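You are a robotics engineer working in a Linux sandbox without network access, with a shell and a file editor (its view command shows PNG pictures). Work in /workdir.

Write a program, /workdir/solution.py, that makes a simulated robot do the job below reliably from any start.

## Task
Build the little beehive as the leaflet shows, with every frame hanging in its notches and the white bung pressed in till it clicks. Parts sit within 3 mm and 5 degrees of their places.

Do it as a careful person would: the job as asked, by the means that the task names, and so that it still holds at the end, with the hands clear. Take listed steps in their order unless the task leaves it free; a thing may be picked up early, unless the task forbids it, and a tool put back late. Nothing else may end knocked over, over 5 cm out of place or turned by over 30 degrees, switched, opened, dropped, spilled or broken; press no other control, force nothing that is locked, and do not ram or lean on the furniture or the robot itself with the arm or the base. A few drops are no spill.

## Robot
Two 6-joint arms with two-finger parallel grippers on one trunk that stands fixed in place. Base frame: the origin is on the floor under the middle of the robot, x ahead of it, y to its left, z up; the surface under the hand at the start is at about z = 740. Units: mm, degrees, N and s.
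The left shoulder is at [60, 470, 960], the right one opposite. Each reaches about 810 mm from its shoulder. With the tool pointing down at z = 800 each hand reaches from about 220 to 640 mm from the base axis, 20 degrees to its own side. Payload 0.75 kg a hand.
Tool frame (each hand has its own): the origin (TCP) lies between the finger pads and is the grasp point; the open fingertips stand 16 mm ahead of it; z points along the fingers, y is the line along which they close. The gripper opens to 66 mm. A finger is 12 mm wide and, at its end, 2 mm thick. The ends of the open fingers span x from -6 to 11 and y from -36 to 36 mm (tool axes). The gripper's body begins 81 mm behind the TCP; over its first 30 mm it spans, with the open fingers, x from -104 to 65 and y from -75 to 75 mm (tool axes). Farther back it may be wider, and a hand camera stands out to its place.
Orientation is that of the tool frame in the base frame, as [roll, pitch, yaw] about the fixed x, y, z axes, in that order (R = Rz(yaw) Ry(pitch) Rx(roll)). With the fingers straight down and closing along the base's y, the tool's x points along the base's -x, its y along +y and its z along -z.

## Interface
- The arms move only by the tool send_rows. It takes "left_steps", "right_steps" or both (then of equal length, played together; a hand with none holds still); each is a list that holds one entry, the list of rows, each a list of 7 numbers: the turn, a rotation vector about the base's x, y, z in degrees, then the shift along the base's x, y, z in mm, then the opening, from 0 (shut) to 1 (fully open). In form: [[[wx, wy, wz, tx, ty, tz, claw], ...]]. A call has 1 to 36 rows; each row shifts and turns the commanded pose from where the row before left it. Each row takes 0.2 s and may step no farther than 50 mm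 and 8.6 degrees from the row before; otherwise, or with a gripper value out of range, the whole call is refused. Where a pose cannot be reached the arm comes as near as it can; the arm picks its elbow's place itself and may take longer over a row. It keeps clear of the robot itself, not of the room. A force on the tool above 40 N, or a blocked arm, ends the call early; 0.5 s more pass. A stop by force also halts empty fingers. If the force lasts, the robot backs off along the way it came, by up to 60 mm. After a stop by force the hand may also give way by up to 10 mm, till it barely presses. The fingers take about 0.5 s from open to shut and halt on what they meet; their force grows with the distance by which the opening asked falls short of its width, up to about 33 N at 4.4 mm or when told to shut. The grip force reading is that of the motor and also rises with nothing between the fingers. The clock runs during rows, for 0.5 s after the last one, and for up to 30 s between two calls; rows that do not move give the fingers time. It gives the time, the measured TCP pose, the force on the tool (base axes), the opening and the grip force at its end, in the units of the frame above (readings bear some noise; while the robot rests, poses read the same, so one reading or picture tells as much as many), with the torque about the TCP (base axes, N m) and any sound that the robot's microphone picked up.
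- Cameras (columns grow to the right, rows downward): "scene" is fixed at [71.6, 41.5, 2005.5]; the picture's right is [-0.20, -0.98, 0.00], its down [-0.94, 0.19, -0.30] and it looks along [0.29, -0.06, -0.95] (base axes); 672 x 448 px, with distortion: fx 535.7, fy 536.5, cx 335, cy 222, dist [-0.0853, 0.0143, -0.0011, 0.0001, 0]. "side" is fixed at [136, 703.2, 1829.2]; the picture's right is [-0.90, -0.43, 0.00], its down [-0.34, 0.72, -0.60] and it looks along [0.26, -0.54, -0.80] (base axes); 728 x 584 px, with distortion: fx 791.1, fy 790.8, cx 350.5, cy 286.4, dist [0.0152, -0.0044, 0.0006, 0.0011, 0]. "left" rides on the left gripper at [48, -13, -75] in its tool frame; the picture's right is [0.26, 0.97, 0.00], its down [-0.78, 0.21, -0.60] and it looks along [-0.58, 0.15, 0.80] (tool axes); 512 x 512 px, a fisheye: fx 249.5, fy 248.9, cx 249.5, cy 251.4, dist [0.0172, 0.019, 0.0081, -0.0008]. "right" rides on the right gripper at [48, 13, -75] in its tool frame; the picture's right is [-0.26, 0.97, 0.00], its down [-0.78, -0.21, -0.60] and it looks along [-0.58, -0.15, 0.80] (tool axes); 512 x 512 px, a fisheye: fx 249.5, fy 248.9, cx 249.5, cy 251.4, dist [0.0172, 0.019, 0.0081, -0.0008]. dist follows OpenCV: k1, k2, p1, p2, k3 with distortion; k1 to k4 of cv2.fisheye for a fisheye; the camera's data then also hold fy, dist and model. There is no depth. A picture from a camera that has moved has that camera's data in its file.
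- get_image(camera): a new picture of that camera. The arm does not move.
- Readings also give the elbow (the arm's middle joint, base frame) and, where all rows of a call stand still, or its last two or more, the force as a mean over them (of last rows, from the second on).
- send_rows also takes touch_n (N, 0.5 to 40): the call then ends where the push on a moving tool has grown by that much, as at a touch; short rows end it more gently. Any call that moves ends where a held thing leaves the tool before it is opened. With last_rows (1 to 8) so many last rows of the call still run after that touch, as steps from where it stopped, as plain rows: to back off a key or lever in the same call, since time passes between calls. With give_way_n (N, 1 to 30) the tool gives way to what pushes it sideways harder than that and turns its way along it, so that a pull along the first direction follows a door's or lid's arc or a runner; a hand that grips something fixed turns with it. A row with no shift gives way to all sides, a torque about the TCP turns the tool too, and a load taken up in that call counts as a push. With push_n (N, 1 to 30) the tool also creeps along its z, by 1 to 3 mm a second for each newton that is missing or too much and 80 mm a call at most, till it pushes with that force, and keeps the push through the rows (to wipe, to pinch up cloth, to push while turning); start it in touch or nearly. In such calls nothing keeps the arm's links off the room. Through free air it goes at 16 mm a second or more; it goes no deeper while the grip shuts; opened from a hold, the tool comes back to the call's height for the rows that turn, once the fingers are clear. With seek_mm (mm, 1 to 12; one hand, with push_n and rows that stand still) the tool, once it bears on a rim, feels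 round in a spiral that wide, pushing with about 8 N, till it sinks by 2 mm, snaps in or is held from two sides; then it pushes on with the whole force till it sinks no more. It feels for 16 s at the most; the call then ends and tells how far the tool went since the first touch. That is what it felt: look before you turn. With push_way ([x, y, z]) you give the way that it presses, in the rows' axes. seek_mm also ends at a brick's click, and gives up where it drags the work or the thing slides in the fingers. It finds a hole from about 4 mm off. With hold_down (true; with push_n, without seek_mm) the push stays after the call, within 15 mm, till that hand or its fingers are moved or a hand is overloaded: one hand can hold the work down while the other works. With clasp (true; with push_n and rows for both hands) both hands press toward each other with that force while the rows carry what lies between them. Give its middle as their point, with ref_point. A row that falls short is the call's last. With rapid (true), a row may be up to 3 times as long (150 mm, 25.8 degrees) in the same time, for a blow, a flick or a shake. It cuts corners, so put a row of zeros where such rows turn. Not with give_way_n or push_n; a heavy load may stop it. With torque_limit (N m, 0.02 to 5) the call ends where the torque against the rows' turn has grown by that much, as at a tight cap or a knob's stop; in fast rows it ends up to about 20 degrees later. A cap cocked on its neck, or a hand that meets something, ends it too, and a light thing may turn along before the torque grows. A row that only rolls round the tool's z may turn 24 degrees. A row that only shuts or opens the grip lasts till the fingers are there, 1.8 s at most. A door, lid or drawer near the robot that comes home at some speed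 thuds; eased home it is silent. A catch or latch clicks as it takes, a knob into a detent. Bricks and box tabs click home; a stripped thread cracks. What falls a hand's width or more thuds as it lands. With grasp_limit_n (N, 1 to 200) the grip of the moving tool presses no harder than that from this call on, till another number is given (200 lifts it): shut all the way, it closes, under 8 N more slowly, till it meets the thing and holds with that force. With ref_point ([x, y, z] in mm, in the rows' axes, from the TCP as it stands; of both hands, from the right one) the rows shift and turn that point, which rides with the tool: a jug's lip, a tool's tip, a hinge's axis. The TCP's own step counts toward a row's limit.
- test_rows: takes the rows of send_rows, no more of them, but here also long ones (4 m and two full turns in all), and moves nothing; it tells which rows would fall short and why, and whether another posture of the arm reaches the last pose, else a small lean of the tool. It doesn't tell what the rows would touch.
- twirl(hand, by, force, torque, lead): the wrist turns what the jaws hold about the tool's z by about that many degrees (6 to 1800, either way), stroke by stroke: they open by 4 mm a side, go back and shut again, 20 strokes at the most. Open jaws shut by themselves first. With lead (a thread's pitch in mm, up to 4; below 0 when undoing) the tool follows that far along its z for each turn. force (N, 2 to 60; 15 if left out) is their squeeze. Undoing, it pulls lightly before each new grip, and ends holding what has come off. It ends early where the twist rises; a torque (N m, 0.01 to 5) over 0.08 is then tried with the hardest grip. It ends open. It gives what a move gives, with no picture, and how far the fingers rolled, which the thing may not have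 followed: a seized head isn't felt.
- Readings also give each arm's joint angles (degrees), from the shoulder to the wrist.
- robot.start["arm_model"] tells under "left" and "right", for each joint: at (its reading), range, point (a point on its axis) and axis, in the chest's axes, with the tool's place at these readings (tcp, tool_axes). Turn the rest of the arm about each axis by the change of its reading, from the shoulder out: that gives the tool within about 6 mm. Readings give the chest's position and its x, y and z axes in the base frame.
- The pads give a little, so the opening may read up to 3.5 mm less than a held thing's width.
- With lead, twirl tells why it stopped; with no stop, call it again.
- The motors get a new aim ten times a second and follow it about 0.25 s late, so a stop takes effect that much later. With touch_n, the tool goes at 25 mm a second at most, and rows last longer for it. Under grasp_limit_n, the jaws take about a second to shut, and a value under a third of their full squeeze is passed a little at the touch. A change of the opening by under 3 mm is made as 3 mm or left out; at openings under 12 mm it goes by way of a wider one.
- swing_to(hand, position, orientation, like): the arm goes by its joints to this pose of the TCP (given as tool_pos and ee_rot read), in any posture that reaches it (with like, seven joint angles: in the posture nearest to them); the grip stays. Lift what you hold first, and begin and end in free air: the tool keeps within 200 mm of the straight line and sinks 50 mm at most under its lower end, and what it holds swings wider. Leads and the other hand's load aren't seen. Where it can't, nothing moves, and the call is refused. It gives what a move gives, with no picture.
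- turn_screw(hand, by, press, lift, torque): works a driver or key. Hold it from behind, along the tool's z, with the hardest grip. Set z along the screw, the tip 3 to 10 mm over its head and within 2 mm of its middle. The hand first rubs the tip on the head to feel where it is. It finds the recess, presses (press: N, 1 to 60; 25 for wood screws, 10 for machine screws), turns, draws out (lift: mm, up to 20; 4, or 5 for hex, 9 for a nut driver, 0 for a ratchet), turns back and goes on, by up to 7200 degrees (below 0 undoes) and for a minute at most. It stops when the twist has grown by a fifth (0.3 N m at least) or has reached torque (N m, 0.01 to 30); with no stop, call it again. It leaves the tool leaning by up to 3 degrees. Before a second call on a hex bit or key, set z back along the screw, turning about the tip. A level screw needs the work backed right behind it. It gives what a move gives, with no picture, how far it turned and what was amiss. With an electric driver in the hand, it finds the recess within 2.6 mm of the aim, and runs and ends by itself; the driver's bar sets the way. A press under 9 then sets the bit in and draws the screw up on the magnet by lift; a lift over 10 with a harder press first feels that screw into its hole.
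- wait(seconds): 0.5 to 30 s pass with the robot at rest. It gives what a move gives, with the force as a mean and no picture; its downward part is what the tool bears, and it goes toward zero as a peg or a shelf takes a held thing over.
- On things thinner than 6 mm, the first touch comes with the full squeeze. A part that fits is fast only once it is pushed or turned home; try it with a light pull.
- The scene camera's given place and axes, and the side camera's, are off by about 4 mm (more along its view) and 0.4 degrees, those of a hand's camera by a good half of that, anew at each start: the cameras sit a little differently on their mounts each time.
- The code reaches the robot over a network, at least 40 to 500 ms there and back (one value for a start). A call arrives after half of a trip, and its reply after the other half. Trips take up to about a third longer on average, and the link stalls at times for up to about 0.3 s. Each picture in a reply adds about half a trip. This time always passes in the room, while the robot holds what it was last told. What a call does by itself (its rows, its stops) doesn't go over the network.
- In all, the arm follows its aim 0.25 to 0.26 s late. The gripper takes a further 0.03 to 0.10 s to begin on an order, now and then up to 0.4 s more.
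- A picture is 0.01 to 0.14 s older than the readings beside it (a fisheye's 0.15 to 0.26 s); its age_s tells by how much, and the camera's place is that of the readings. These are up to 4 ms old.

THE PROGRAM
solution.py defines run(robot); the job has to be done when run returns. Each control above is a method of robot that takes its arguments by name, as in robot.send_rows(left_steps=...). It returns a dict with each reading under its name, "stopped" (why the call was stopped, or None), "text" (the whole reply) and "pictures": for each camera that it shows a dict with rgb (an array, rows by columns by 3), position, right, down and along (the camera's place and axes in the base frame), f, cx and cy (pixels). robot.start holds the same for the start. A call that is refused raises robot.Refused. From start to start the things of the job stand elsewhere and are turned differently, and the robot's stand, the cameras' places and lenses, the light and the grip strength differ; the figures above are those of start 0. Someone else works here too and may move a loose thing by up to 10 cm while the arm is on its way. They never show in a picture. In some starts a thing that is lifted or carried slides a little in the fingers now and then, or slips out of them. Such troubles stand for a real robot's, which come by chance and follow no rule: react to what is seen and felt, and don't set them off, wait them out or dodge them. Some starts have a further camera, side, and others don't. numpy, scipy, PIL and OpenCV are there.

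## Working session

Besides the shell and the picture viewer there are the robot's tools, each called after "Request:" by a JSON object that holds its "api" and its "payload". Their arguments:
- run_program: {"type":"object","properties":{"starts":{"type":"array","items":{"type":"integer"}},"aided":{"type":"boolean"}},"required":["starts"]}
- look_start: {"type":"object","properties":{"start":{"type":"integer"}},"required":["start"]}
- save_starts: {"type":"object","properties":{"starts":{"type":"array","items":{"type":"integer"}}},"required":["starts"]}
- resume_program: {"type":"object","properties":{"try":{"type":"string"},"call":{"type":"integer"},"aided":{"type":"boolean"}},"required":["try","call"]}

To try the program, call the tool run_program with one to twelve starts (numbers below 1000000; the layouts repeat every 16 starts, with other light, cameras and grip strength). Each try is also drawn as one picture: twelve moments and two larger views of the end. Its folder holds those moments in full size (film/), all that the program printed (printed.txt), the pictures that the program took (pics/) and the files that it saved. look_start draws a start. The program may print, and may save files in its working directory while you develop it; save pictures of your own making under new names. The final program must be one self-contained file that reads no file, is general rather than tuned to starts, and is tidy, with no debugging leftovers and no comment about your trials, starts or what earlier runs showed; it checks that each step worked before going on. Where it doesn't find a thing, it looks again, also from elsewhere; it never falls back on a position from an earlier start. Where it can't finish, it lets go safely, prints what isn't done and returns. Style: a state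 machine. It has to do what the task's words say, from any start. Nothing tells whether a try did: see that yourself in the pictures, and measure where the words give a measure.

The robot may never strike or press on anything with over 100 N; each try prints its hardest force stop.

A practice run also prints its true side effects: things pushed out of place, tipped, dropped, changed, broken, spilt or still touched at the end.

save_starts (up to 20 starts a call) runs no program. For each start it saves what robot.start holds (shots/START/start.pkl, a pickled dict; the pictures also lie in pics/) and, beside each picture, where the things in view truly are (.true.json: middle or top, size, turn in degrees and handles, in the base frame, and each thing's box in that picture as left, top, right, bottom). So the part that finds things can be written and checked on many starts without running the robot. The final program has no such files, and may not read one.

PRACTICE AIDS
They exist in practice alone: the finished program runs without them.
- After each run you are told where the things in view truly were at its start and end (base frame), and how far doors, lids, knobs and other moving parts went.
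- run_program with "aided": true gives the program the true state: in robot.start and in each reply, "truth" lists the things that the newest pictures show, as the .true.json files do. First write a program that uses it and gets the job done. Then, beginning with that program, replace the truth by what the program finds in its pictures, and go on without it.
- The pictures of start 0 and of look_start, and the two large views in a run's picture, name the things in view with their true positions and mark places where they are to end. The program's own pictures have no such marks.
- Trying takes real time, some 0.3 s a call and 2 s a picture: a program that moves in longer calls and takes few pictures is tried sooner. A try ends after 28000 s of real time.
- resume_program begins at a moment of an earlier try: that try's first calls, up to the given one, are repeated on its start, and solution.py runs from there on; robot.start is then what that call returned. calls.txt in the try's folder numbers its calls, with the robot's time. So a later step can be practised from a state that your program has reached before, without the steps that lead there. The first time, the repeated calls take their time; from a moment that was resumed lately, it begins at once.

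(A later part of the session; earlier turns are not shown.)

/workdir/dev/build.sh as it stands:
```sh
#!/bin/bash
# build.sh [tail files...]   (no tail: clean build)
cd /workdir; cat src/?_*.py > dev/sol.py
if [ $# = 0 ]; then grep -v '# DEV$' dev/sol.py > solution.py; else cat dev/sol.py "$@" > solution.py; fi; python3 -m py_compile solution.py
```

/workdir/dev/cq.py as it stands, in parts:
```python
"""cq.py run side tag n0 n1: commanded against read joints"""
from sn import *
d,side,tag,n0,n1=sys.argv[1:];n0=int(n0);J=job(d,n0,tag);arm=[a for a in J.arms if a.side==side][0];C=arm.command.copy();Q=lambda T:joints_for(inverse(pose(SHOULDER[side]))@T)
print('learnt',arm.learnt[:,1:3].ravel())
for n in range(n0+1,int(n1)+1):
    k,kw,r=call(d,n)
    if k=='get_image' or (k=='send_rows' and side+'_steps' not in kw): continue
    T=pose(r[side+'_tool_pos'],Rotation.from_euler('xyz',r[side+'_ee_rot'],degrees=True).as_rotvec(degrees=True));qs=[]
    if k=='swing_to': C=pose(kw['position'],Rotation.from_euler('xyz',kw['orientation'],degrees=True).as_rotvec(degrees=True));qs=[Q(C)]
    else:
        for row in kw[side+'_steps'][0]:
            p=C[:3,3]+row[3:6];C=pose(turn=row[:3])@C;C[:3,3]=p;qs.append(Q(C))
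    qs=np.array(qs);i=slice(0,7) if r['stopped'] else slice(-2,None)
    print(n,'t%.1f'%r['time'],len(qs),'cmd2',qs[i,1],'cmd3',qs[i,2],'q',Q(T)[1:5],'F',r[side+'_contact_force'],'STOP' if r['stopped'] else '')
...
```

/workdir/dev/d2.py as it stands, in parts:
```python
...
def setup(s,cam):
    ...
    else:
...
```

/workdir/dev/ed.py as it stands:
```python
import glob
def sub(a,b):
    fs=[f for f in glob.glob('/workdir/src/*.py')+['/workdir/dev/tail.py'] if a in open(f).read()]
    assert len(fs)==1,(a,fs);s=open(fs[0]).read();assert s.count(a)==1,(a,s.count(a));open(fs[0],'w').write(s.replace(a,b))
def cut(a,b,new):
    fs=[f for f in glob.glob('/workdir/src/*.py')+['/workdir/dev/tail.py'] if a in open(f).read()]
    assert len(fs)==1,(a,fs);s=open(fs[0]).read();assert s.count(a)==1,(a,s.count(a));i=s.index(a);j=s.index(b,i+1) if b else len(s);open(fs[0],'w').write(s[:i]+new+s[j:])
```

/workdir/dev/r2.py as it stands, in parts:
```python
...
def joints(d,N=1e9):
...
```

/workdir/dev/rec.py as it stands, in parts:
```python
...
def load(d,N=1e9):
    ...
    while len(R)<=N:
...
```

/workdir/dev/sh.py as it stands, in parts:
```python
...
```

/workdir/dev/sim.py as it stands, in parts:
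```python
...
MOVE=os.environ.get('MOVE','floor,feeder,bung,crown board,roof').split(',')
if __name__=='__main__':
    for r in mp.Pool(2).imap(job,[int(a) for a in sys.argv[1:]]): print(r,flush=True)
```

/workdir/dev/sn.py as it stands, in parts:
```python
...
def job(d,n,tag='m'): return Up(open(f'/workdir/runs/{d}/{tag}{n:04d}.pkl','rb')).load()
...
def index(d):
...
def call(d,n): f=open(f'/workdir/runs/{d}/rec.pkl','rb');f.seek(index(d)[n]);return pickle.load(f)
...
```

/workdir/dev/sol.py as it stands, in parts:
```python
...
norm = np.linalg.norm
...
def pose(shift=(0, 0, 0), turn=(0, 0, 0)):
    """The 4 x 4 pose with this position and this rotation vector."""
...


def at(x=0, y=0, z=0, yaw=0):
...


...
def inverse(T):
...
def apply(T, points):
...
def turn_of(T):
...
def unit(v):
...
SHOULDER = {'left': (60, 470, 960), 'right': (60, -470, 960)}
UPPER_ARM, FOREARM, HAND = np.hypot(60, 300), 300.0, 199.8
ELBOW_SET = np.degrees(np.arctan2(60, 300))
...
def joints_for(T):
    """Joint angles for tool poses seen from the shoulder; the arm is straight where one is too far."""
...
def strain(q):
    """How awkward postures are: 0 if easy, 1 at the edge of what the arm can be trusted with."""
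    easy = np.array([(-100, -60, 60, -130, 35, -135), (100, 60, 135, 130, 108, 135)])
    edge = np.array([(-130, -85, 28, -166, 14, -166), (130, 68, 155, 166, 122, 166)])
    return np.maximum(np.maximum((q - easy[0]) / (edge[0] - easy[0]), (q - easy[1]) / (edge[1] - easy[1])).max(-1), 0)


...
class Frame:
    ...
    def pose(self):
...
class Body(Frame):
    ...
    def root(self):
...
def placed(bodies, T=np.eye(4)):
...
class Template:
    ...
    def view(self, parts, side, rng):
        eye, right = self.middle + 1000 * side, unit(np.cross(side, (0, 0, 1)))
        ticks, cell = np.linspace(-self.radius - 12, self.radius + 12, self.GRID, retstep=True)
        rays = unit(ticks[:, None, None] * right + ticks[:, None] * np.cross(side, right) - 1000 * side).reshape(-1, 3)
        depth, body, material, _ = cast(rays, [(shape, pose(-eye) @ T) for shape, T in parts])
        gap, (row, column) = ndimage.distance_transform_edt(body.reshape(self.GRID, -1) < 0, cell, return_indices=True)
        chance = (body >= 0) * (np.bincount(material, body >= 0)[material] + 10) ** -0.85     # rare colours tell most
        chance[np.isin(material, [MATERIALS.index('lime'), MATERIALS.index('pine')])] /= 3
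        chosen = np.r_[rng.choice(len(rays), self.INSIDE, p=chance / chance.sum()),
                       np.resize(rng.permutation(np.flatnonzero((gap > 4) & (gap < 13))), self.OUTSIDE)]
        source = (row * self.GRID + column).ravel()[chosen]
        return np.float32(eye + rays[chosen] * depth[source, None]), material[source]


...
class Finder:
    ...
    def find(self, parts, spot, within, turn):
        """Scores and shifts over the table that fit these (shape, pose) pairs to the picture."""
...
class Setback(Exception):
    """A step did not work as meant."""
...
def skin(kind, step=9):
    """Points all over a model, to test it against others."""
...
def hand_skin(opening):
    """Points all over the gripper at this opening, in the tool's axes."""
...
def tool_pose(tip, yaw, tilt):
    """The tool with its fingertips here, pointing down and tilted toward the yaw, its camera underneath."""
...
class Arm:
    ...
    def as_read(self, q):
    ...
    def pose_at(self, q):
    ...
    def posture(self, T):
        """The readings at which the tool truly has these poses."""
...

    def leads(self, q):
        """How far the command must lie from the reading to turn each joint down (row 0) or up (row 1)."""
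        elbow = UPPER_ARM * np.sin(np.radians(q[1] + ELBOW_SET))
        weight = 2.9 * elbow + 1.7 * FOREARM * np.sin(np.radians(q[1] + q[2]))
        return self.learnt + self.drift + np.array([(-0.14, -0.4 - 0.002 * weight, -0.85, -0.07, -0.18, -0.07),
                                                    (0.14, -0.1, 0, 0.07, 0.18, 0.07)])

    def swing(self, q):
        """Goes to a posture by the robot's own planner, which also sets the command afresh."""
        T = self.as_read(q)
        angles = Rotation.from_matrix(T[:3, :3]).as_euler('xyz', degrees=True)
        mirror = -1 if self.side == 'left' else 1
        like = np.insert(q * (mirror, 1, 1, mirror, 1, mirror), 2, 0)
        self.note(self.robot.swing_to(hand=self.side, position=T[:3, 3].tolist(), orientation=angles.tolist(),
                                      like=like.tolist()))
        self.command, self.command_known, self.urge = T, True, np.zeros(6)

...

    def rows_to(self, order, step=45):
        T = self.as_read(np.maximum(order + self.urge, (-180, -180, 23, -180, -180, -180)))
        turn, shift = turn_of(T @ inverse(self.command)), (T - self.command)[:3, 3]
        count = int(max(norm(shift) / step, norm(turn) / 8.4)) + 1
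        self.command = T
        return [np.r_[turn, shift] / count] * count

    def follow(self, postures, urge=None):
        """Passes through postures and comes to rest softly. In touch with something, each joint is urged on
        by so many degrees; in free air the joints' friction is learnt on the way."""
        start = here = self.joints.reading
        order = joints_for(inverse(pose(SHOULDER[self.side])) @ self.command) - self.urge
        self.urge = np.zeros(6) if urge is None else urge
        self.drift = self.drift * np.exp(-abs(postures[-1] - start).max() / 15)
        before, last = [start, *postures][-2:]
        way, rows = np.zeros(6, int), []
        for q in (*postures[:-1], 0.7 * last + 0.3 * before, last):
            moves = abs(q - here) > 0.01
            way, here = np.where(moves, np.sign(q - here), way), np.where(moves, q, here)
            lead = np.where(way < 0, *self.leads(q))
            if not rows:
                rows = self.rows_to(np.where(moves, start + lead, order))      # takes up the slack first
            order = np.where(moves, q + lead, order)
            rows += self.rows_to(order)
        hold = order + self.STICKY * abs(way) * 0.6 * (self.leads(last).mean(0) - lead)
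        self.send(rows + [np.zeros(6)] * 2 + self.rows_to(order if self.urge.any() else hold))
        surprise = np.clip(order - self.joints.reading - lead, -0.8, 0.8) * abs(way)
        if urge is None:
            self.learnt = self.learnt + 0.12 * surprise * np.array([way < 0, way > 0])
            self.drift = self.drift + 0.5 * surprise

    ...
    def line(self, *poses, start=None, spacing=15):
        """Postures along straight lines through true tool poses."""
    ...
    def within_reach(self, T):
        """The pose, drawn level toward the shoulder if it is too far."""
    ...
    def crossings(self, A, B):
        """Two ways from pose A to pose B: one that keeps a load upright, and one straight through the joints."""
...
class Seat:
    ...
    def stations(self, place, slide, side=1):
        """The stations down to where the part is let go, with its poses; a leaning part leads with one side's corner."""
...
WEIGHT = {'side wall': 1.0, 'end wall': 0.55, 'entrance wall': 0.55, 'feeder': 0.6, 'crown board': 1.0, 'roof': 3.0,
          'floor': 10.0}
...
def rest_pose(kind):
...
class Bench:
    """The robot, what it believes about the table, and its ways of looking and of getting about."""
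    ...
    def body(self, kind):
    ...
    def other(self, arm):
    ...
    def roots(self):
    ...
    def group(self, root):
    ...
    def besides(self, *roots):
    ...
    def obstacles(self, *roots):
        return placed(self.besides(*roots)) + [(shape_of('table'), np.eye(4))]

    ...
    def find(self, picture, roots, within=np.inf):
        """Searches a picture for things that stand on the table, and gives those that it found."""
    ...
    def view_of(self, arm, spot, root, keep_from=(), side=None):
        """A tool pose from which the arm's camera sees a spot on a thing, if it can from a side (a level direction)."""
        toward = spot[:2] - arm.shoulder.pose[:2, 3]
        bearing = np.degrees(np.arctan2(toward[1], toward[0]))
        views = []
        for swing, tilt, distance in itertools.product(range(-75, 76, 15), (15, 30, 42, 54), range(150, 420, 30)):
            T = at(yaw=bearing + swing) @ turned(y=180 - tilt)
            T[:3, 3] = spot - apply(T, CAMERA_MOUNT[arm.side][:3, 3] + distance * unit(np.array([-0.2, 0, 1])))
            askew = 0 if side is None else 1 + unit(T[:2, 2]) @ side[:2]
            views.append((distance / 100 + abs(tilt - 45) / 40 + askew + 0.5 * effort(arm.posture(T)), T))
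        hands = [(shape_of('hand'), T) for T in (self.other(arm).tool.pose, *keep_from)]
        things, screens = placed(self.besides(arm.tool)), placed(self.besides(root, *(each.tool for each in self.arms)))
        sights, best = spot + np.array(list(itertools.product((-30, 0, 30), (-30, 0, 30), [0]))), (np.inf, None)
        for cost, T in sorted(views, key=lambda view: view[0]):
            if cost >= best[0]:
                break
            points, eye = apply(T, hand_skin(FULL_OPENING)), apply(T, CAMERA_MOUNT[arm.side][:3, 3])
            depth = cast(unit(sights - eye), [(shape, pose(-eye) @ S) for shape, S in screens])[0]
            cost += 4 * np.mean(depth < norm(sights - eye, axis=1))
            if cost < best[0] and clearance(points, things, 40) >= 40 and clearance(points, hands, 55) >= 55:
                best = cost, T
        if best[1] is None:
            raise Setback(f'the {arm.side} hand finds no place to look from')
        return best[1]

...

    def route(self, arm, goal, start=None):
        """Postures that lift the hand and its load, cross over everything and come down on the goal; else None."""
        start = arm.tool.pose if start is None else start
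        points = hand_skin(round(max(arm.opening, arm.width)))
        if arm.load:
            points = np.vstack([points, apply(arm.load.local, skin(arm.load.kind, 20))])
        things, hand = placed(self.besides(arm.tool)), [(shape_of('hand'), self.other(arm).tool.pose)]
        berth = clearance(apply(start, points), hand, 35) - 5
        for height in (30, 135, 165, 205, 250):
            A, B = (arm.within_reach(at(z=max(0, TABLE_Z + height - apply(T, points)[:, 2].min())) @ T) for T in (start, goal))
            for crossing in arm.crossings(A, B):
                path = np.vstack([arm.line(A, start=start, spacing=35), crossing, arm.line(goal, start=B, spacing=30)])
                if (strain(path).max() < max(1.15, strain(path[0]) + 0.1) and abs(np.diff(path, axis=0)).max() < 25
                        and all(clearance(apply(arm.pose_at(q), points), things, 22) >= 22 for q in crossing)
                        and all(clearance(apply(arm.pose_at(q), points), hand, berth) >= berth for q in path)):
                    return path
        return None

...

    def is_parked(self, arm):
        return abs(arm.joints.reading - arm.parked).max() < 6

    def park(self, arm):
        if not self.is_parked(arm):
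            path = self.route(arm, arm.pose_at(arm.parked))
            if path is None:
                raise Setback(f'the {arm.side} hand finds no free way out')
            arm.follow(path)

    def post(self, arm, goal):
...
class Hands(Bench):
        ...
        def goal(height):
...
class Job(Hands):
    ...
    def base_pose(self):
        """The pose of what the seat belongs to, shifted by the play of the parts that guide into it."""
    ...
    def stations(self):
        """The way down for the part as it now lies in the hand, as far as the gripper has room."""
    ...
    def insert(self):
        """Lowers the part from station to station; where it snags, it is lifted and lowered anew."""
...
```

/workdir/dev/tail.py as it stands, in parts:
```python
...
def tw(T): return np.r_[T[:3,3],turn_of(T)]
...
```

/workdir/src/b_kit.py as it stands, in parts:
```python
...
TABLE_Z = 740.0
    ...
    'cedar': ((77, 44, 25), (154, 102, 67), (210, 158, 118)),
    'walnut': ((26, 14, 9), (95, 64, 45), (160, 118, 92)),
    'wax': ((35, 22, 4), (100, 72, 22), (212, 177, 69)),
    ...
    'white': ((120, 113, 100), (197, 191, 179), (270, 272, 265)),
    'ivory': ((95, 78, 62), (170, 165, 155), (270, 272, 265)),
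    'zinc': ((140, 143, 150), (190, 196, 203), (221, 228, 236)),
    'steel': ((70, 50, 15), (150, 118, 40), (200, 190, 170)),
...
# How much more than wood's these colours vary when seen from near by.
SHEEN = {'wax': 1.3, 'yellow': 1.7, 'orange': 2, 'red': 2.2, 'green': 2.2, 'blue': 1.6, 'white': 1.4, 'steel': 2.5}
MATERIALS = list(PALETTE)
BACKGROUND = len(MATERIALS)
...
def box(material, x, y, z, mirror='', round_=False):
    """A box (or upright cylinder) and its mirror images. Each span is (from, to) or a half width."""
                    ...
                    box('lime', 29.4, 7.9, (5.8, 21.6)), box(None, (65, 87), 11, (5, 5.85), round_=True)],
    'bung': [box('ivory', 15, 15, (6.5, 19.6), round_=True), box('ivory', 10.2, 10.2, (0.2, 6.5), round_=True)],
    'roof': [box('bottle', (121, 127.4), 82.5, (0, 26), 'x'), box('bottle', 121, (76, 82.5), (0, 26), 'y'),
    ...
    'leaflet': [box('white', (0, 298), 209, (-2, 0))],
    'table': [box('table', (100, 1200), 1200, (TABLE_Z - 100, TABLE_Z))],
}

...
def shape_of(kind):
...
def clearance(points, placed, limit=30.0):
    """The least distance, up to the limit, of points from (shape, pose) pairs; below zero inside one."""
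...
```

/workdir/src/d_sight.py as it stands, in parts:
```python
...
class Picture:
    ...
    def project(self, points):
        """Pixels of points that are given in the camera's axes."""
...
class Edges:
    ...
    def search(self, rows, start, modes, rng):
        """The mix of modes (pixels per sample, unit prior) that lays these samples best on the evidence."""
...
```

```bash
cd /workdir/dev; export OMP_NUM_THREADS=1 OPENBLAS_NUM_THREADS=1; cat > rt.py <<'E'
from sn import *
def why(J,arm,goal):
    start=arm.tool.pose;points=hand_skin(round(max(arm.opening,arm.width)))
    if arm.load: points=np.vstack([points,apply(arm.load.local,skin(arm.load.kind,20))])
    things,hand=placed(J.besides(arm.tool)),[(shape_of('hand'),J.other(arm).tool.pose)]
    print(arm.side,start[:3,3],arm.joints.reading,'->',goal[:3,3],arm.posture(goal),'other',J.other(arm).tool.pose[:3,3])
    for height in (135,165,250):
        A,B=(arm.within_reach(at(z=max(0,TABLE_Z+height-apply(T,points)[:,2].min()))@T) for T in (start,goal))
        for crossing in arm.crossings(A,B):
            path=np.vstack([arm.line(A,start=start,spacing=35),crossing,arm.line(goal,start=B,spacing=30)])
            print('  ',height,'strain %.2f'%strain(path).max(),path[strain(path).argmax()],'jump %.0f'%abs(np.diff(path,axis=0)).max(),'things %.0f'%min(clearance(apply(arm.pose_at(q),points),things,22) for q in crossing),'hand %.0f'%min(clearance(apply(arm.pose_at(q),points),hand,30) for q in path))
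if __name__=='__main__':
  for a in sys.argv[1:]:
    d,n,how=a.replace('/','_start').split(':');J=job(d,int(n),'recover');arm=J.way.arm
    if 'c' in how: why(J,arm,arm.within_reach(at(z=10)@J.base_pose()@J.stations()[0][1]@inverse(J.part.local)))
    if 'p' in how: o=J.other(arm);why(J,o,o.pose_at(o.parked))
E
python3 rt.py 014/55:1148:cp 014/66:274:c; ./lg 014_start66 258 282; ./lg 014_start69 3 30 a | cut -c1-120 | uniq
```

```text
258 plan 10 [543.5 -105.7 -90.0] fee->(533,-76,-127)
258 == take entrance wall left grip [21.9 -.0 97.6] tilt 60 lean 0 slide 40.0 cost 1.1
272 == carry entrance wall
274 TROUBLE the left hand finds no free way
274 == recover entrance wall
276 == carry entrance wall
281 == insert entrance wall
3 BADFIND bung [1.42, 1.38, 1.3, 1.06, 1.11] [573.8 -386.0 .0 .0 .0 .0]
3 look scene lea1.0 roo.7 rac.7 sid.9 sid.9 end.8 ent.7 cra.8 fra.8 fra.8 fra.9 fra.8 exc.8 cro.9 fee.6 flo.8 blo.9 gat.
4 look side lea.8 roo.8 rac.8 sid.9 sid.9 end.9 ent.4 cra.8 fra.9 fra.8 exc.9 cro1.0 fee.5 flo.8 blo.9 gat.6 bun.3
4 == calibrate None
6 look left lea.4 roo.8 fee.9 flo.8 blo.9
8 look left rac.8 sid.9 sid.8 end.8 ent.8 cra.8 fra.8 fra.9 fra.9 fra.9 exc.6 fee.7 flo.8
10 look right lea.9 rac.6 sid.6 sid.5 end.4 ent.3 cra.7 fra.4 fra.5 fra.3 fra.4 exc.2 flo.6 blo.8 gat.5
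12 look right lea.3 roo.8 rac.7 sid.5 sid.5 cro.9 fee.1 flo.6
14 look right lea.6 roo.8 bun.3
14 BADFIND bung [.96, .91, .95, .9, .77] [600.8 -324.7 .0 -.0 -.0 .0]
14 look right lea.6 roo.8 bun.2
18 BADFIND bung [1.71, 1.52, 1.47, 1.41, 1.38] [296.9 634.7 .0 .0 .0 .0]
18 look scene lea1.0 roo.7 rac.8 sid.9 sid.9 end.8 ent.7 cra.8 fra.8 fra.8 fra.9 fra.8 exc.8 cro.9 fee.6 flo.8 blo.8 gat
20 look left bun.2
20 BADFIND bung [1.94, 1.9, 1.69, 1.64, 1.8] [687.0 443.4 -.0 -.0 -.0 .0]
20 look left bun.4
22 look left bun.2
22 BADFIND bung [1.44, 1.41, 1.32, 1.34, 1.33] [819.4 382.3 .0 .0 .0 .0]
22 look left bun.4
24 look side lea.8 roo.8 rac.8 sid.9 sid.9 end.9 ent.4 cra.8 fra.9 fra.8 fra.6 exc.9 cro1.0 fee.5 flo.7 blo.9 gat.7 bun1
25 >> {'right hand out of reach, approached as far as the arm can': "row 29 (row 29: the arm would meet the robot's body
25 TROUBLE the right arm stopped: right hand out of reach, approached as far as the arm can
25 == recover None
29 == survey NoneTraceback (most recent call last):
  File "/workdir/dev/rt.py", line 14, in <module>
    d,n,how=a.replace('/','_start').split(':');J=job(d,int(n),'recover');arm=J.way.arm
                                                 ~~~^^^^^^^^^^^^^^^^^^^^
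  File "/workdir/dev/sn.py", line 7, in job
    def job(d,n,tag='m'): return Up(open(f'/workdir/runs/{d}/{tag}{n:04d}.pkl','rb')).load()
                                    ~~~~^^^^^^^^^^^^^^^^^^^^^^^^^^^^^^^^^^^^^^^^^^^^
FileNotFoundError: [Errno 2] No such file or directory: '/workdir/runs/014_start55/recover1148.pkl'
```

```bash
cd /workdir/dev; export OMP_NUM_THREADS=1 OPENBLAS_NUM_THREADS=1; sed -i "s/J=job(d,int(n),'recover')/J=job(d,int(n),'recover' if 'r' in how else 'm')/" rt.py; python3 rt.py 014/55:1147:cp 014/66:274:cr; cat d2.py; grep -m1 '>>' ../runs/014_start69/log.txt | cut -c1-400; python3 cq.py 014_start69 right m 24 25 | cut -c1-250
```

```text
right [ 439.8 -341.2  790.3] [ 27.5  30.1 104.6 -23.2  55.4 128.8] -> [491.7 -52.6 934.2] [ 50.2  42.5  51.4 -18.5  74.2  55.5] other [335.2 -38.9 912.0]
   135 strain 0.27 [ 50.2  42.5  51.4 -18.5  74.2  55.5] jump 6 things 22 hand 30
   135 strain 0.27 [ 50.2  42.5  51.4 -18.5  74.2  55.5] jump 6 things 17 hand 30
   165 strain 0.27 [ 50.2  42.5  51.4 -18.5  74.2  55.5] jump 6 things 22 hand 30
   165 strain 0.27 [ 50.2  42.5  51.4 -18.5  74.2  55.5] jump 6 things 22 hand 30
   250 strain 0.90 [ 50.2  44.7  31.2 -17.9  91.4  50.5] jump 9 things 22 hand 30
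   250 strain 0.90 [ 50.2  44.7  31.2 -17.9  91.4  50.5] jump 9 things 22 hand 30
left [335.2 -38.9 912.0] [-75.0  43.1  61.3  40.4  71.1 -93.8] -> [ 398.9  599.3 1103.7] [ 20.0 -15.0 100.0   0.0  75.0  -0.0] other [ 439.8 -341.2  790.3]
   135 strain 0.00 [-75.0  43.1  61.3  40.4  71.1 -93.8] jump 4 things 22 hand 30
   135 strain 0.00 [-75.0  43.1  61.3  40.4  71.1 -93.8] jump 3 things 22 hand 30
   165 strain 0.00 [-75.0  42.5  60.3  40.0  72.2 -92.7] jump 4 things 22 hand 30
   165 strain 0.00 [-75.0  42.5  60.3  40.0  72.2 -92.7] jump 3 things 22 hand 30
   250 strain 0.37 [-74.9  40.1  48.3  38.0  83.0 -82.9] jump 6 things 22 hand 30
   250 strain 0.37 [-74.9  40.1  48.3  38.0  83.0 -82.9] jump 6 things 22 hand 30
left [507.7 260.4 867.7] [ -40.6   61.2   44.7   45.7  113.5 -126.4] -> [512.3 -18.3 997.7] [-61.1  46.4  52.0  66.4  61.2 -86.7] other [ 390.2 -588.2 1102.7]
   135 strain 1.10 [ -40.6   55.4   35.3   51.9  123.4 -113.4] jump 7 things 19 hand 30
   135 strain 1.10 [ -40.6   55.4   35.3   51.9  123.4 -113.4] jump 7 things 19 hand 30
   165 strain 1.30 [ -40.6   54.4   31.6   54.6  126.3 -108.8] jump 7 things 22 hand 30
   165 strain 1.30 [ -40.6   54.4   31.6   54.6  126.3 -108.8] jump 7 things 22 hand 30
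   250 strain 1.63 [-40.6  45.7  31.6  60.3 130.9 -99.5] jump 7 things 22 hand 30
   250 strain 1.63 [-40.6  45.7  31.6  60.3 130.9 -99.5] jump 7 things 22 hand 30
"""finder test: d2.py cam (start|run)..."""
import sys,os,pickle,time,multiprocessing as mp,types
sys.path[:0]=['/workdir','/workdir/dev'];import fit0,rec
os.makedirs('/tmp/sim',exist_ok=True);os.chdir('/tmp/sim');import solution as S;from solution import *;os.chdir('/workdir/dev')
KIND={'side':'side wall','end':'end wall','entrance':'entrance wall','crown':'crown board'}
def setup(s,cam):
    if s.isdigit(): st=pickle.load(open(f'../shots/{s}/start.pkl','rb'));shot=st['pictures'].get(cam);n=int(s)
    else:
        f=open(f'../runs/{s}/rec.pkl','rb');R=[pickle.load(f) for _ in range(6)];st=R[0][2];shot=next((r[2]['pictures'][cam] for r in R if r[1].get('camera')==cam),None);n=int(s.split('start')[1])
    if shot is None: return None,None,None
    B=Bench(types.SimpleNamespace(start=st));return B,Picture(shot,B.cameras[cam]),{KIND.get(k,k):T for k,T in fit0.world(fit0.truth(n if n<32 else n%16))}
def job(a):
    s,cam=a;t0=time.time();B,pic,W=setup(s,cam);sc={}
    if B is None: return
    S.dev_find=lambda root,res:(sc.__setitem__(root.kind,res),res)[1];S.dev_match=lambda *a:0
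    B.find(pic,B.roots());out=f'{s}'
    for b in B.roots():
        k=b.kind;r=sc[k];v=f'{k[:3]}({max([x[0] for x in r]+[0]):.1f},{B.agreement(b):.1f})'
        if k in W:
            c=apply(inverse(pic.camera.pose)@W[k],skin(k,20));vis=pic.shows(c).mean()
            dy=wrap(yaw_of(b.pose)-yaw_of(W[k]));dy=0 if k=='bung' else wrap(2*dy)/2 if k in('roof','feeder') else dy;d=norm((b.pose-W[k])[:2,3])
            if not b.found: out+=f' -{v} vis{vis:.1f}' if vis>.6 else ''
            elif (d>25 or abs(dy)>6) and vis>.5: out+=f' BAD {v} {d:.0f},{dy:.0f} vis{vis:.1f}'
        else: out+=f' {v}'+(f'[{b.pose[0,3]:.0f},{b.pose[1,3]:.0f},{yaw_of(b.pose):.0f}]' if b.found else ' MISSED')
    return out
if __name__=='__main__':
    for r in mp.Pool(2).imap(job,[(s,sys.argv[1]) for s in sys.argv[2:]]):
        if r: print(r,flush=True)
25 t100    >> {'right hand out of reach, approached as far as the arm can': "row 29 (row 29: the arm would meet the robot's body; short by 9.0 mm and 0.0 degrees)"}
learnt [-0.0  0.1 -0.1  0.0]
25 t100.5 34 cmd2 [24.8 24.2] cmd3 [119.7 119.4] q [ 24.2 119.4 -52.1  56.7] F [0.8, 0.6, 2.4] 
```

Request:
{"api": "save_starts", "payload": {"starts": [48,49,55,62,66,69,32,33,34,35,36,37,38,39,40,41,42,43,44,45]}}

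```text
shots/48: start.pkl, pics/000_scene.true.json, pics/000_right.true.json, pics/000_left.true.json, pics/000_side.true.json
shots/49: start.pkl, pics/000_scene.true.json, pics/000_right.true.json, pics/000_left.true.json, pics/000_side.true.json
shots/55: start.pkl, pics/000_scene.true.json, pics/000_right.true.json, pics/000_left.true.json, pics/000_side.true.json
shots/62: start.pkl, pics/000_scene.true.json, pics/000_right.true.json, pics/000_left.true.json, pics/000_side.true.json
shots/66: start.pkl, pics/000_scene.true.json, pics/000_right.true.json, pics/000_left.true.json, pics/000_side.true.json
shots/69: start.pkl, pics/000_scene.true.json, pics/000_right.true.json, pics/000_left.true.json, pics/000_side.true.json
shots/32: start.pkl, pics/000_scene.true.json, pics/000_right.true.json, pics/000_left.true.json, pics/000_side.true.json
shots/33: start.pkl, pics/000_scene.true.json, pics/000_right.true.json, pics/000_left.true.json, pics/000_side.true.json
shots/34: start.pkl, pics/000_scene.true.json, pics/000_right.true.json, pics/000_left.true.json, pics/000_side.true.json
shots/35: start.pkl, pics/000_scene.true.json, pics/000_right.true.json, pics/000_left.true.json, pics/000_side.true.json
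shots/36: start.pkl, pics/000_scene.true.json, pics/000_right.true.json, pics/000_left.true.json, pics/000_side.true.json
shots/37: start.pkl, pics/000_scene.true.json, pics/000_right.true.json, pics/000_left.true.json, pics/000_side.true.json
shots/38: start.pkl, pics/000_scene.true.json, pics/000_right.true.json, pics/000_left.true.json, pics/000_side.true.json
shots/39: start.pkl, pics/000_scene.true.json, pics/000_right.true.json, pics/000_left.true.json, pics/000_side.true.json
shots/40: start.pkl, pics/000_scene.true.json, pics/000_right.true.json, pics/000_left.true.json, pics/000_side.true.json
shots/41: start.pkl, pics/000_scene.true.json, pics/000_right.true.json, pics/000_left.true.json, pics/000_side.true.json
shots/42: start.pkl, pics/000_scene.true.json, pics/000_right.true.json, pics/000_left.true.json, pics/000_side.true.json
shots/43: start.pkl, pics/000_scene.true.json, pics/000_right.true.json, pics/000_left.true.json, pics/000_side.true.json
shots/44: start.pkl, pics/000_scene.true.json, pics/000_right.true.json, pics/000_left.true.json, pics/000_side.true.json
shots/45: start.pkl, pics/000_scene.true.json, pics/000_right.true.json, pics/000_left.true.json, pics/000_side.true.json
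```

```bash
cd /workdir/dev; export OMP_NUM_THREADS=1 OPENBLAS_NUM_THREADS=1; cat > t6.py <<'E'

def run(robot):
    import re
    np.set_printoptions(suppress=True,precision=0,linewidth=200)
    B=Bench(robot)
    for arm in B.arms: arm.swing(arm.parked)
    arm=B.arms[1];T0=arm.command;first=True
    for y,z,yaw,tilt in [(-183,760,0,0),(-183,760,0,30),(-183,760,0,60),(-183,760,45,60),(-183,760,90,60),(-183,760,90,20),(-183,820,45,60),(-183,880,45,60),(-183,940,45,60),(0,760,45,30),(0,760,45,60),(0,820,45,60),(0,880,45,60),(0,940,45,60),(-350,760,45,60),(-183,760,-40,30)]:
        T=tool_pose((480,y,z),yaw,tilt);rows=[[*turn_of(T@inverse(T0))/4,*(T-T0)[:3,3]/4,1]]*4+[[0,0,0,-11,0,0,1]]*32
        r=robot.test_rows(right_steps=[[list(map(float,x)) for x in rows]])
        if first: print(r['text'][:420]);first=False
        m=re.search(r"rows? (\d+)[^:;(]*: the arm would meet",r['text'])
        if m:
            k=int(m[1])-4;T=tool_pose((480-11*k,y,z),yaw,tilt);print((y,z,yaw,tilt),'tip x',480-11*k,'wrist',apply(T,(0,0,-HAND)),'minx',apply(T,hand_skin(66))[apply(T,hand_skin(66))[:,0].argmin()])
        else: print((y,z,yaw,tilt),r['text'][:120])
E
./build.sh dev/t6.py; python3 - <<'E'
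from sn import *
r=call('014_start69',25)[2];T=pose(r['right_tool_pos'],Rotation.from_euler('xyz',r['right_ee_rot'],degrees=True).as_rotvec(degrees=True));print(T[:3,3],apply(T,(0,0,-HAND)),r['right_elbow'])
E
```

```text
[ 268.4 -172.8  818.4] [ 144.56569486 -124.517413    967.57739998] [101.9, -297.9, 1208.9]
```

Request:
{"api": "run_program", "payload": {"starts": [69], "aided": true}}

```text
start 69: the program ran to its end; ended at 14 s after 18 calls; force stops 0; side effects: none; picture: runs/016_start69/film.png
truly, at the start (base frame, mm): hive floor middle [540.0, -48.0, 809.0], turned 2.0 degrees; notched side wall middle [552.0, 251.0, 798.0], turned -90.0 degrees; notched side wall middle [604.0, 251.0, 798.0], turned -90.0 degrees; end wall middle [500.0, 183.0, 798.0], turned -90.0 degrees; entrance wall middle [496.0, 319.0, 798.0], turned -90.0 degrees; wax frame middle [391.0, 329.0, 808.0], turned -96.0 degrees; wax frame middle [386.0, 285.0, 808.0], turned -96.0 degrees; wax frame middle [382.0, 241.0, 808.0], turned -96.0 degrees; wax frame middle [378.0, 197.0, 808.0], turned -96.0 degrees; queen excluder middle [373.0, 154.0, 802.0], turned -96.0 degrees; candy feeder middle [401.0, -232.0, 782.0], turned 138.0 degrees; entrance gate middle [328.0, 42.0, 770.0], turned -86.0 degrees; crown board middle [415.0, -439.0, 751.0], turned -76.0 degrees; hive roof middle [738.0, -470.0, 768.0], turned 27.0 degrees; feed hole bung middle [299.0, -183.0, 750.0], turned 26.0 degrees; frame cradle middle [382.0, 241.0, 791.0], turned -96.0 degrees
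truly, at the end (base frame, mm): hive floor middle [540.0, -48.0, 809.0], turned 2.0 degrees; notched side wall middle [552.0, 251.0, 798.0], turned -90.0 degrees; notched side wall middle [604.0, 251.0, 798.0], turned -90.0 degrees; end wall middle [500.0, 183.0, 798.0], turned -90.0 degrees; entrance wall middle [496.0, 319.0, 798.0], turned -90.0 degrees; wax frame middle [391.0, 329.0, 808.0], turned -96.0 degrees; wax frame middle [386.0, 285.0, 808.0], turned -96.0 degrees; wax frame middle [382.0, 241.0, 808.0], turned -96.0 degrees; wax frame middle [378.0, 197.0, 808.0], turned -96.0 degrees; queen excluder middle [373.0, 154.0, 802.0], turned -96.0 degrees; candy feeder middle [401.0, -232.0, 782.0], turned 138.0 degrees; entrance gate middle [328.0, 42.0, 770.0], turned -86.0 degrees; crown board middle [415.0, -439.0, 751.0], turned -76.0 degrees; hive roof middle [738.0, -470.0, 768.0], turned 27.0 degrees; feed hole bung middle [299.0, -183.0, 750.0], turned 26.0 degrees
right hand would fall short: row 30, 31, 32, 33, 34, 35, 36 (row 30: the arm would meet the robot's body; short by 10.0 mm and 0.0 degrees; no clear posture reaches the last pose from here)
(-183, 760, 0, 0) tip x 194 wrist [ 197. -183.  976.] minx [ 133. -207.  868.]
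(-183, 760, 0, 30) tip x 271 wrist [ 166. -183.  948.] minx [ 130. -228.  962.]
(-183, 760, 0, 60) tip x 348 wrist [ 163. -183.  871.] minx [ 125. -228.  865.]
(-183, 760, 45, 60) right hand would fall short: row 10, 11, 12, 13, 14, 15, 16, 17, 18, 19, 20, 21, 22, 23, 24, 25, 26, 27, 28, 29, 30, 31,
(-183, 760, 90, 60) right hand would fall short: row 23, 24, 25, 26, 27, 28, 29, 30, 31, 32, 33, 34, 35, 36 (row 23: joint 6 at its end (1 i
(-183, 760, 90, 20) tip x 227 wrist [ 227. -254.  964.] minx [ 149. -183.  887.]
(-183, 820, 45, 60) right hand would fall short: row 14, 15, 16, 17, 18, 19, 20, 21, 22, 23, 24, 25, 26, 27, 28, 29, 30, 31, 32, 33, 34, 35,
(-183, 880, 45, 60) right hand would fall short: row 17, 18, 19, 20, 21, 22, 23, 24, 25, 26, 27, 28, 29, 30, 31, 32, 33, 34, 35, 36 (row 17:
(-183, 940, 45, 60) right hand would fall short: row 17, 18, 19, 20, 21, 22, 23, 24, 25, 26, 27, 28, 29, 30, 31, 32, 33, 34, 35, 36 (row 17:
(0, 760, 45, 30) tip x 260 wrist [186. -74. 948.] minx [129. -68. 962.]
(0, 760, 45, 60) tip x 304 wrist [ 173. -131.  871.] minx [ 114. -126.  865.]
(0, 820, 45, 60) tip x 271 wrist [ 140. -131.  931.] minx [  81. -126.  925.]
(0, 880, 45, 60) every row is in reach
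(0, 940, 45, 60) every row is in reach
(-350, 760, 45, 60) right hand would fall short: row 9, 10, 11, 12, 13, 14, 15, 16, 17, 18, 19, 20, 21, 22, 23, 24, 25, 26, 27, 28, 29, 30, 
(-183, 760, -40, 30) tip x 260 wrist [ 180. -116.  948.] minx [ 123. -127.  962.]
```

```bash
cd /workdir/dev; export OMP_NUM_THREADS=1 OPENBLAS_NUM_THREADS=1; cat > /tmp/e.py <<'E'
import sys;sys.path.insert(0,'/workdir/dev')
from ed import *
sub("""    return np.maximum(np.maximum((q - easy[0]) / (edge[0] - easy[0]), (q - easy[1]) / (edge[1] - easy[1])).max(-1), 0)
""","""    bent = np.maximum((q - easy[0]) / (edge[0] - easy[0]), (q - easy[1]) / (edge[1] - easy[1])).max(-1)
    waist, upper, lower = np.radians([q[..., 0], q[..., 1] + ELBOW_SET, q[..., 1] + q[..., 2]])
    wrist = UPPER_ARM * np.exp(1j * upper) + FOREARM * np.exp(1j * lower)
    off_trunk = np.hypot(np.maximum(wrist.imag * np.cos(waist) - 55, 0), np.maximum(wrist.real + 35, 0))
    return np.maximum(np.maximum(bent, (120 - off_trunk) / 35), 0)
""")
sub("""    'table': [box('table', (100, 1200), 1200, (TABLE_Z - 100, TABLE_Z))],""","""    'table': [box('table', (100, 1200), 1200, (TABLE_Z - 100, TABLE_Z))],
    'trunk': [box('robot', 135, 560, (0, 930))],""")
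sub("""+ [(shape_of('table'), np.eye(4))]""","""+ [(shape_of(kind), np.eye(4)) for kind in ('table', 'trunk')]""")
sub("things, screens = placed(self.besides(arm.tool)), placed(","things, screens = self.obstacles(arm.tool), placed(")
cut("    def rows_to(self, order, step=45):","    def follow(",'''    def order(self):
        return joints_for(inverse(pose(SHOULDER[self.side])) @ self.command)

    def rows_to(self, order, step=45):
        """Rows that move the command to these joint angles. A burdened shoulder can lift only slowly."""
        order = np.maximum(order + self.urge, (-180, -180, 23, -180, -180, -180))
        T = self.as_read(order)
        turn, shift = turn_of(T @ inverse(self.command)), (T - self.command)[:3, 3]
        lift = (self.order()[1] - order[1]) / np.interp(self.burden(order), (900, 1400), (5, 1.1))
        count = int(max(norm(shift) / step, norm(turn) / 8.4, lift)) + 1
        self.command = T
        return [np.r_[turn, shift] / count] * count

''')
sub("order = joints_for(inverse(pose(SHOULDER[self.side])) @ self.command) - self.urge","order = self.order() - self.urge")
cut("    def leads(self, q):","    def swing(",'''    def burden(self, q):
        """A measure of the torque that the arm and its load put on the shoulder."""
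        elbow, wrist = UPPER_ARM * np.sin(np.radians(q[1] + ELBOW_SET)), FOREARM * np.sin(np.radians(q[1] + q[2]))
        load = WEIGHT.get(self.load.kind, 0) if self.load else 0
        return 2.9 * elbow + 1.7 * wrist + 0.09 * load * (elbow + wrist + 100)

    def leads(self, q):
        """How far the command must lie from the reading to turn each joint down (row 0) or up (row 1)."""
        return self.learnt + self.drift + np.array([(-0.14, -0.4 - 0.002 * self.burden(q), -0.85, -0.07, -0.18, -0.07),
                                                    (0.14, -0.1, 0, 0.07, 0.18, 0.07)])

''')
cut("    def route(self, arm, goal, start=None):","    def is_parked(",'''    def route(self, arm, goal, margin=22):
        """Postures that lift the hand and its load, cross over everything and come down on the goal; else None."""
        start, points = arm.tool.pose, hand_skin(round(max(arm.opening, arm.width)))
        if arm.load:
            points = np.vstack([points, apply(arm.load.local, skin(arm.load.kind, 20))])
        other = self.other(arm).tool
        things, hand = placed(self.besides(arm.tool, other)), [(shape_of('hand'), other.pose)] + placed(self.group(other))
        berth = clearance(apply(start, points), hand, margin + 18) - 5
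        inward = unit((arm.shoulder.pose - start)[:2, 3])
        for retreat, height in itertools.product((0, 90), (30, 135, 150, 165, 205, 250)):
            A, B = (arm.within_reach(at(z=max(0, TABLE_Z + height - apply(T, points)[:, 2].min())) @ T) for T in (start, goal))
            back = at(*retreat * inward) @ A
            for crossing in arm.crossings(back, B):
                up, down = arm.line(A, spacing=35), arm.line(goal, start=B, spacing=30)
                path = np.vstack([up, arm.line(back, start=A, spacing=35)[:-1], crossing[1:], down])
                path[:, 4] = np.minimum(path[:, 4], max(122, arm.joints.reading[4], path[-1, 4]))     # the load may tip
                if strain(path).max() < max(1.15, strain(path[0]) + 0.1) and abs(np.diff(path, axis=0)).max() < 25:
                    swept = np.array([apply(arm.pose_at(q), points) for q in path])
                    if (all(clearance(moment, things, margin) >= margin for moment in swept[len(up) - 1:-len(down)])
                            and all(clearance(moment, hand, berth) >= berth for moment in swept)):
                        return path
        return None

    def travel(self, arm, goal):
        other, path = self.other(arm), self.route(arm, goal)
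        if path is None and not other.load and not self.is_parked(other):
            self.park(other)
        for margin in (22, 10):
            path = self.route(arm, goal, margin) if path is None else path
        if path is None:
            raise Setback(f'the {arm.side} hand finds no free way')
        arm.follow(path)

''')
sub("""            path = self.route(arm, arm.pose_at(arm.parked))
            if path is None:
                raise Setback(f'the {arm.side} hand finds no free way out')
            arm.follow(path)
""","""            for margin in (22, 10):
                path = self.route(arm, arm.pose_at(arm.parked), margin)
                if path is not None:
                    return arm.follow(path)
            raise Setback(f'the {arm.side} hand finds no free way out')
""")
E
python3 /tmp/e.py; ./build.sh dev/tail.py; sed -i "s/else: out+=f' {v}'+.*/elif not b.found: out+=' -'+v/; s/        if r: print(r,flush=True)/        if r and ' ' in r: print(r.replace('0.','.'),end='; ',flush=True)/" d2.py; time python3 d2.py scene $(seq 0 45) 48 49 55 62 66 69 014_start55 014_start69 014_start66 014_start49 013_start48 013_start62
```

```text
2 BAD blo(1.8,.7) 8,10 vis.8; 12 BAD bun(1.8,.7) 561,0 vis1.0; 17 -cro(.7,.0) vis1.0; 23 -cro(.8,.0) vis.8; 29 BAD cra(.6,.6) 8,-179 vis.6; 38 -cro(.7,.0) vis.7; 39 BAD cro(1.3,.9) 4,-180 vis.7; 40 BAD bun(1.3,.3) 865,0 vis1.0; 42 BAD blo(1.8,.7) 8,10 vis1.0 BAD bun(1.8,.7) 355,0 vis1.0; 55 -cro(.7,.0) vis.7; 66 BAD cro(.9,1.0) 5,179 vis.7; 014_start55 -cro(.7,.0) vis1.0; 014_start69 BAD bun(1.5,.6) 819,0 vis1.0; 
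real	3m5.250s
user	5m41.192s
sys	0m19.555s
```

```bash
cd /workdir/dev; export OMP_NUM_THREADS=1 OPENBLAS_NUM_THREADS=1; cat > /tmp/e.py <<'E'
import sys;sys.path.insert(0,'/workdir/dev')
from ed import *
sub("""    'ivory': ((95, 78, 62), (170, 165, 155), (270, 272, 265)),
""","")
sub("""[box('ivory', 15, 15, (6.5, 19.6), round_=True), box('ivory', 10.2""","""[box('white', 15, 15, (6.5, 19.6), round_=True), box('white', 10.2""")
sub("'white': 1.4,","'white': 1.5,")
E
python3 /tmp/e.py; ./build.sh dev/tail.py; cat > d4.py <<'E'
from d2 import *
A=[]
for s in sys.argv[2:]:
    B,pic,W=setup(s,'scene');sc={};S.dev_find=lambda root,res:(sc.__setitem__(root.kind,res),res)[1];S.dev_match=lambda *a:0
    B.find(pic,B.roots());k=[k for k in sc if k.startswith(sys.argv[1])][0];b=B.body(k)
    print(s,[(round(float(x),2),tw(inverse(W[k])@T@rest_pose(k))[[0,1,5]].round()) for x,T in sc[k]])
    im=np.uint8(np.clip(np.exp(pic.logs)-25,0,255))[:,:,::-1].copy();c=pic.project(apply(inverse(pic.camera.pose)@W[k],[(0,0,0),(40,35,6),(-50,-35,6)])).astype(int);print('  rgb',[im[y,x,::-1].tolist() for x,y in c])
    im=cv2.resize(im,None,fx=3,fy=3,interpolation=cv2.INTER_CUBIC)
    for x,T in sc[k][:1]:
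        for p in pic.project(apply(inverse(pic.camera.pose)@T@rest_pose(k),b.shape.edge[::3])): cv2.circle(im,np.int32(p*3+1).tolist(),1,(255,0,255),-1)
    A.append(cv2.getRectSubPix(im,(450,450),tuple(c[0]*3.)))
cv2.imwrite('a.png',np.hstack(A))
E
python3 d4.py cro 17 014_start55 38
```

```text
17 [(1.0, array([-1.0,  4.0,  0.0])), (0.63, array([-652.0,  266.0,  139.0])), (0.63, array([-663.0,  282.0,   38.0])), (0.59, array([-608.0,  239.0,  112.0])), (0.56, array([-688.0,  275.0,   61.0]))]
  rgb [[193, 155, 113], [130, 81, 51], [120, 71, 45]]
014_start55 [(0.66, array([ 40.0,  16.0, -12.0])), (0.61, array([-618.0,  325.0,   66.0])), (0.57, array([103.0, 332.0,  38.0])), (0.59, array([-597.0,  335.0,   45.0])), (0.56, array([ 64.0, 286.0,  51.0]))]
  rgb [[102, 62, 41], [134, 82, 53], [137, 88, 60]]
38 [(0.72, array([ 39.0,   4.0, -14.0])), (0.64, array([-456.0, -140.0,   91.0])), (0.59, array([-258.0,  100.0,  -25.0])), (0.57, array([-206.0,  192.0,  -81.0])), (0.56, array([-111.0,  294.0,   31.0]))]
  rgb [[182, 145, 104], [116, 74, 49], [67, 49, 39]]
```

View /workdir/dev/a.png

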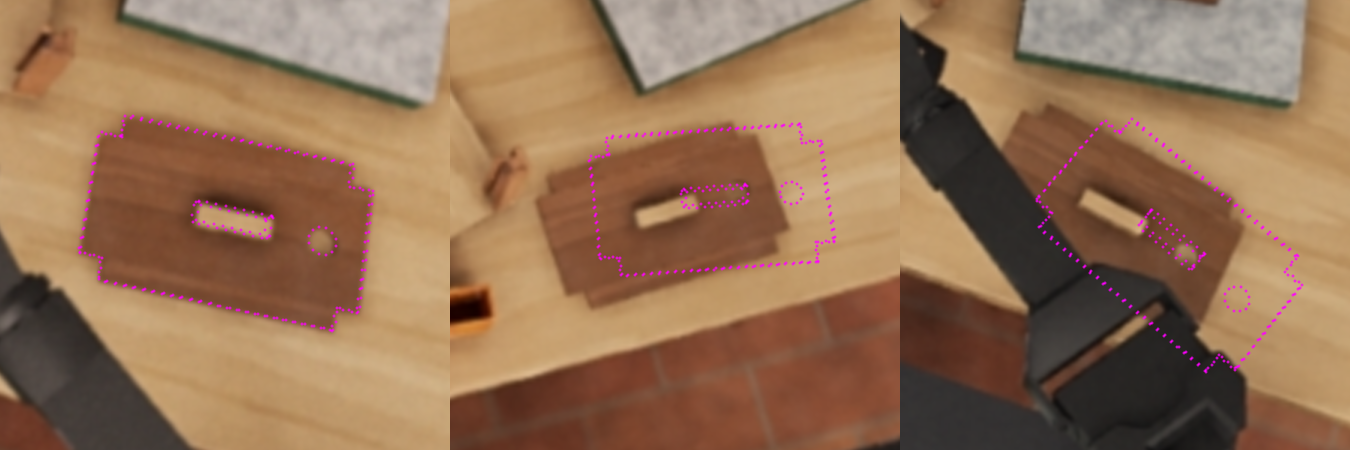

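```bash
cd /workdir/dev; export OMP_NUM_THREADS=1 OPENBLAS_NUM_THREADS=1; cat > /tmp/e.py <<'E'
import sys;sys.path.insert(0,'/workdir/dev')
from ed import *
sub("[MATERIALS.index('lime'), MATERIALS.index('pine')])] /= 3","[MATERIALS.index('lime'), MATERIALS.index('pine'), BACKGROUND])] /= 3.5")
sub("(95, 64, 45)","(99, 64, 44)")
E
python3 /tmp/e.py; ./build.sh dev/tail.py;  time python3 d2.py scene $(seq 0 45) 48 49 55 62 66 69 014_start55 014_start69 014_start66 014_start49 013_start48 013_start62; echo; python3 pl.py roof 014_start66:855:932:1 014_start69:771:830:2;  python3 pl.py roof 014_start66:900:932:1; python3 sh.py 014/66:911:roof 014/66:912 014/66:929:roof w=520
```

```text
8 BAD cro(1.1,.9) 6,-180 vis.7; 9 BAD cro(1.4,.9) 9,-180 vis.7; 23 BAD cro(1.0,1.0) 13,180 vis.8; 40 BAD bun(1.3,.3) 542,0 vis1.0; 62 BAD bun(1.4,.2) 766,0 vis.5; 66 BAD cro(1.1,1.0) 5,179 vis.7; 
roof x44:-.0(.4) x127.4:+.2(.6) y8.4:+.1(.4) y82.5:+.3(.6) z0:+.0(.7) z26:+.3(.6) z37:-.1(.5) z55:+.0(.4)
roof x44:-.1(.4) x127.4:-.0(.6) y8.4:+.0(.4) y82.5:+.3(.6) z0:+.0(.7) z26:+.2(.6) z37:-.1(.5) z55:-.1(.4)
014/66:911:roof roo.9/350 rac.7/15 sid.5/38 flo.6/147 
014/66:912 roo.8/129 rac.8/29
014/66:929:roof roo.9/375 rac.8/15 sid1.0/38 flo.6/162 
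real	3m4.671s
user	5m41.976s
sys	0m19.138s
```

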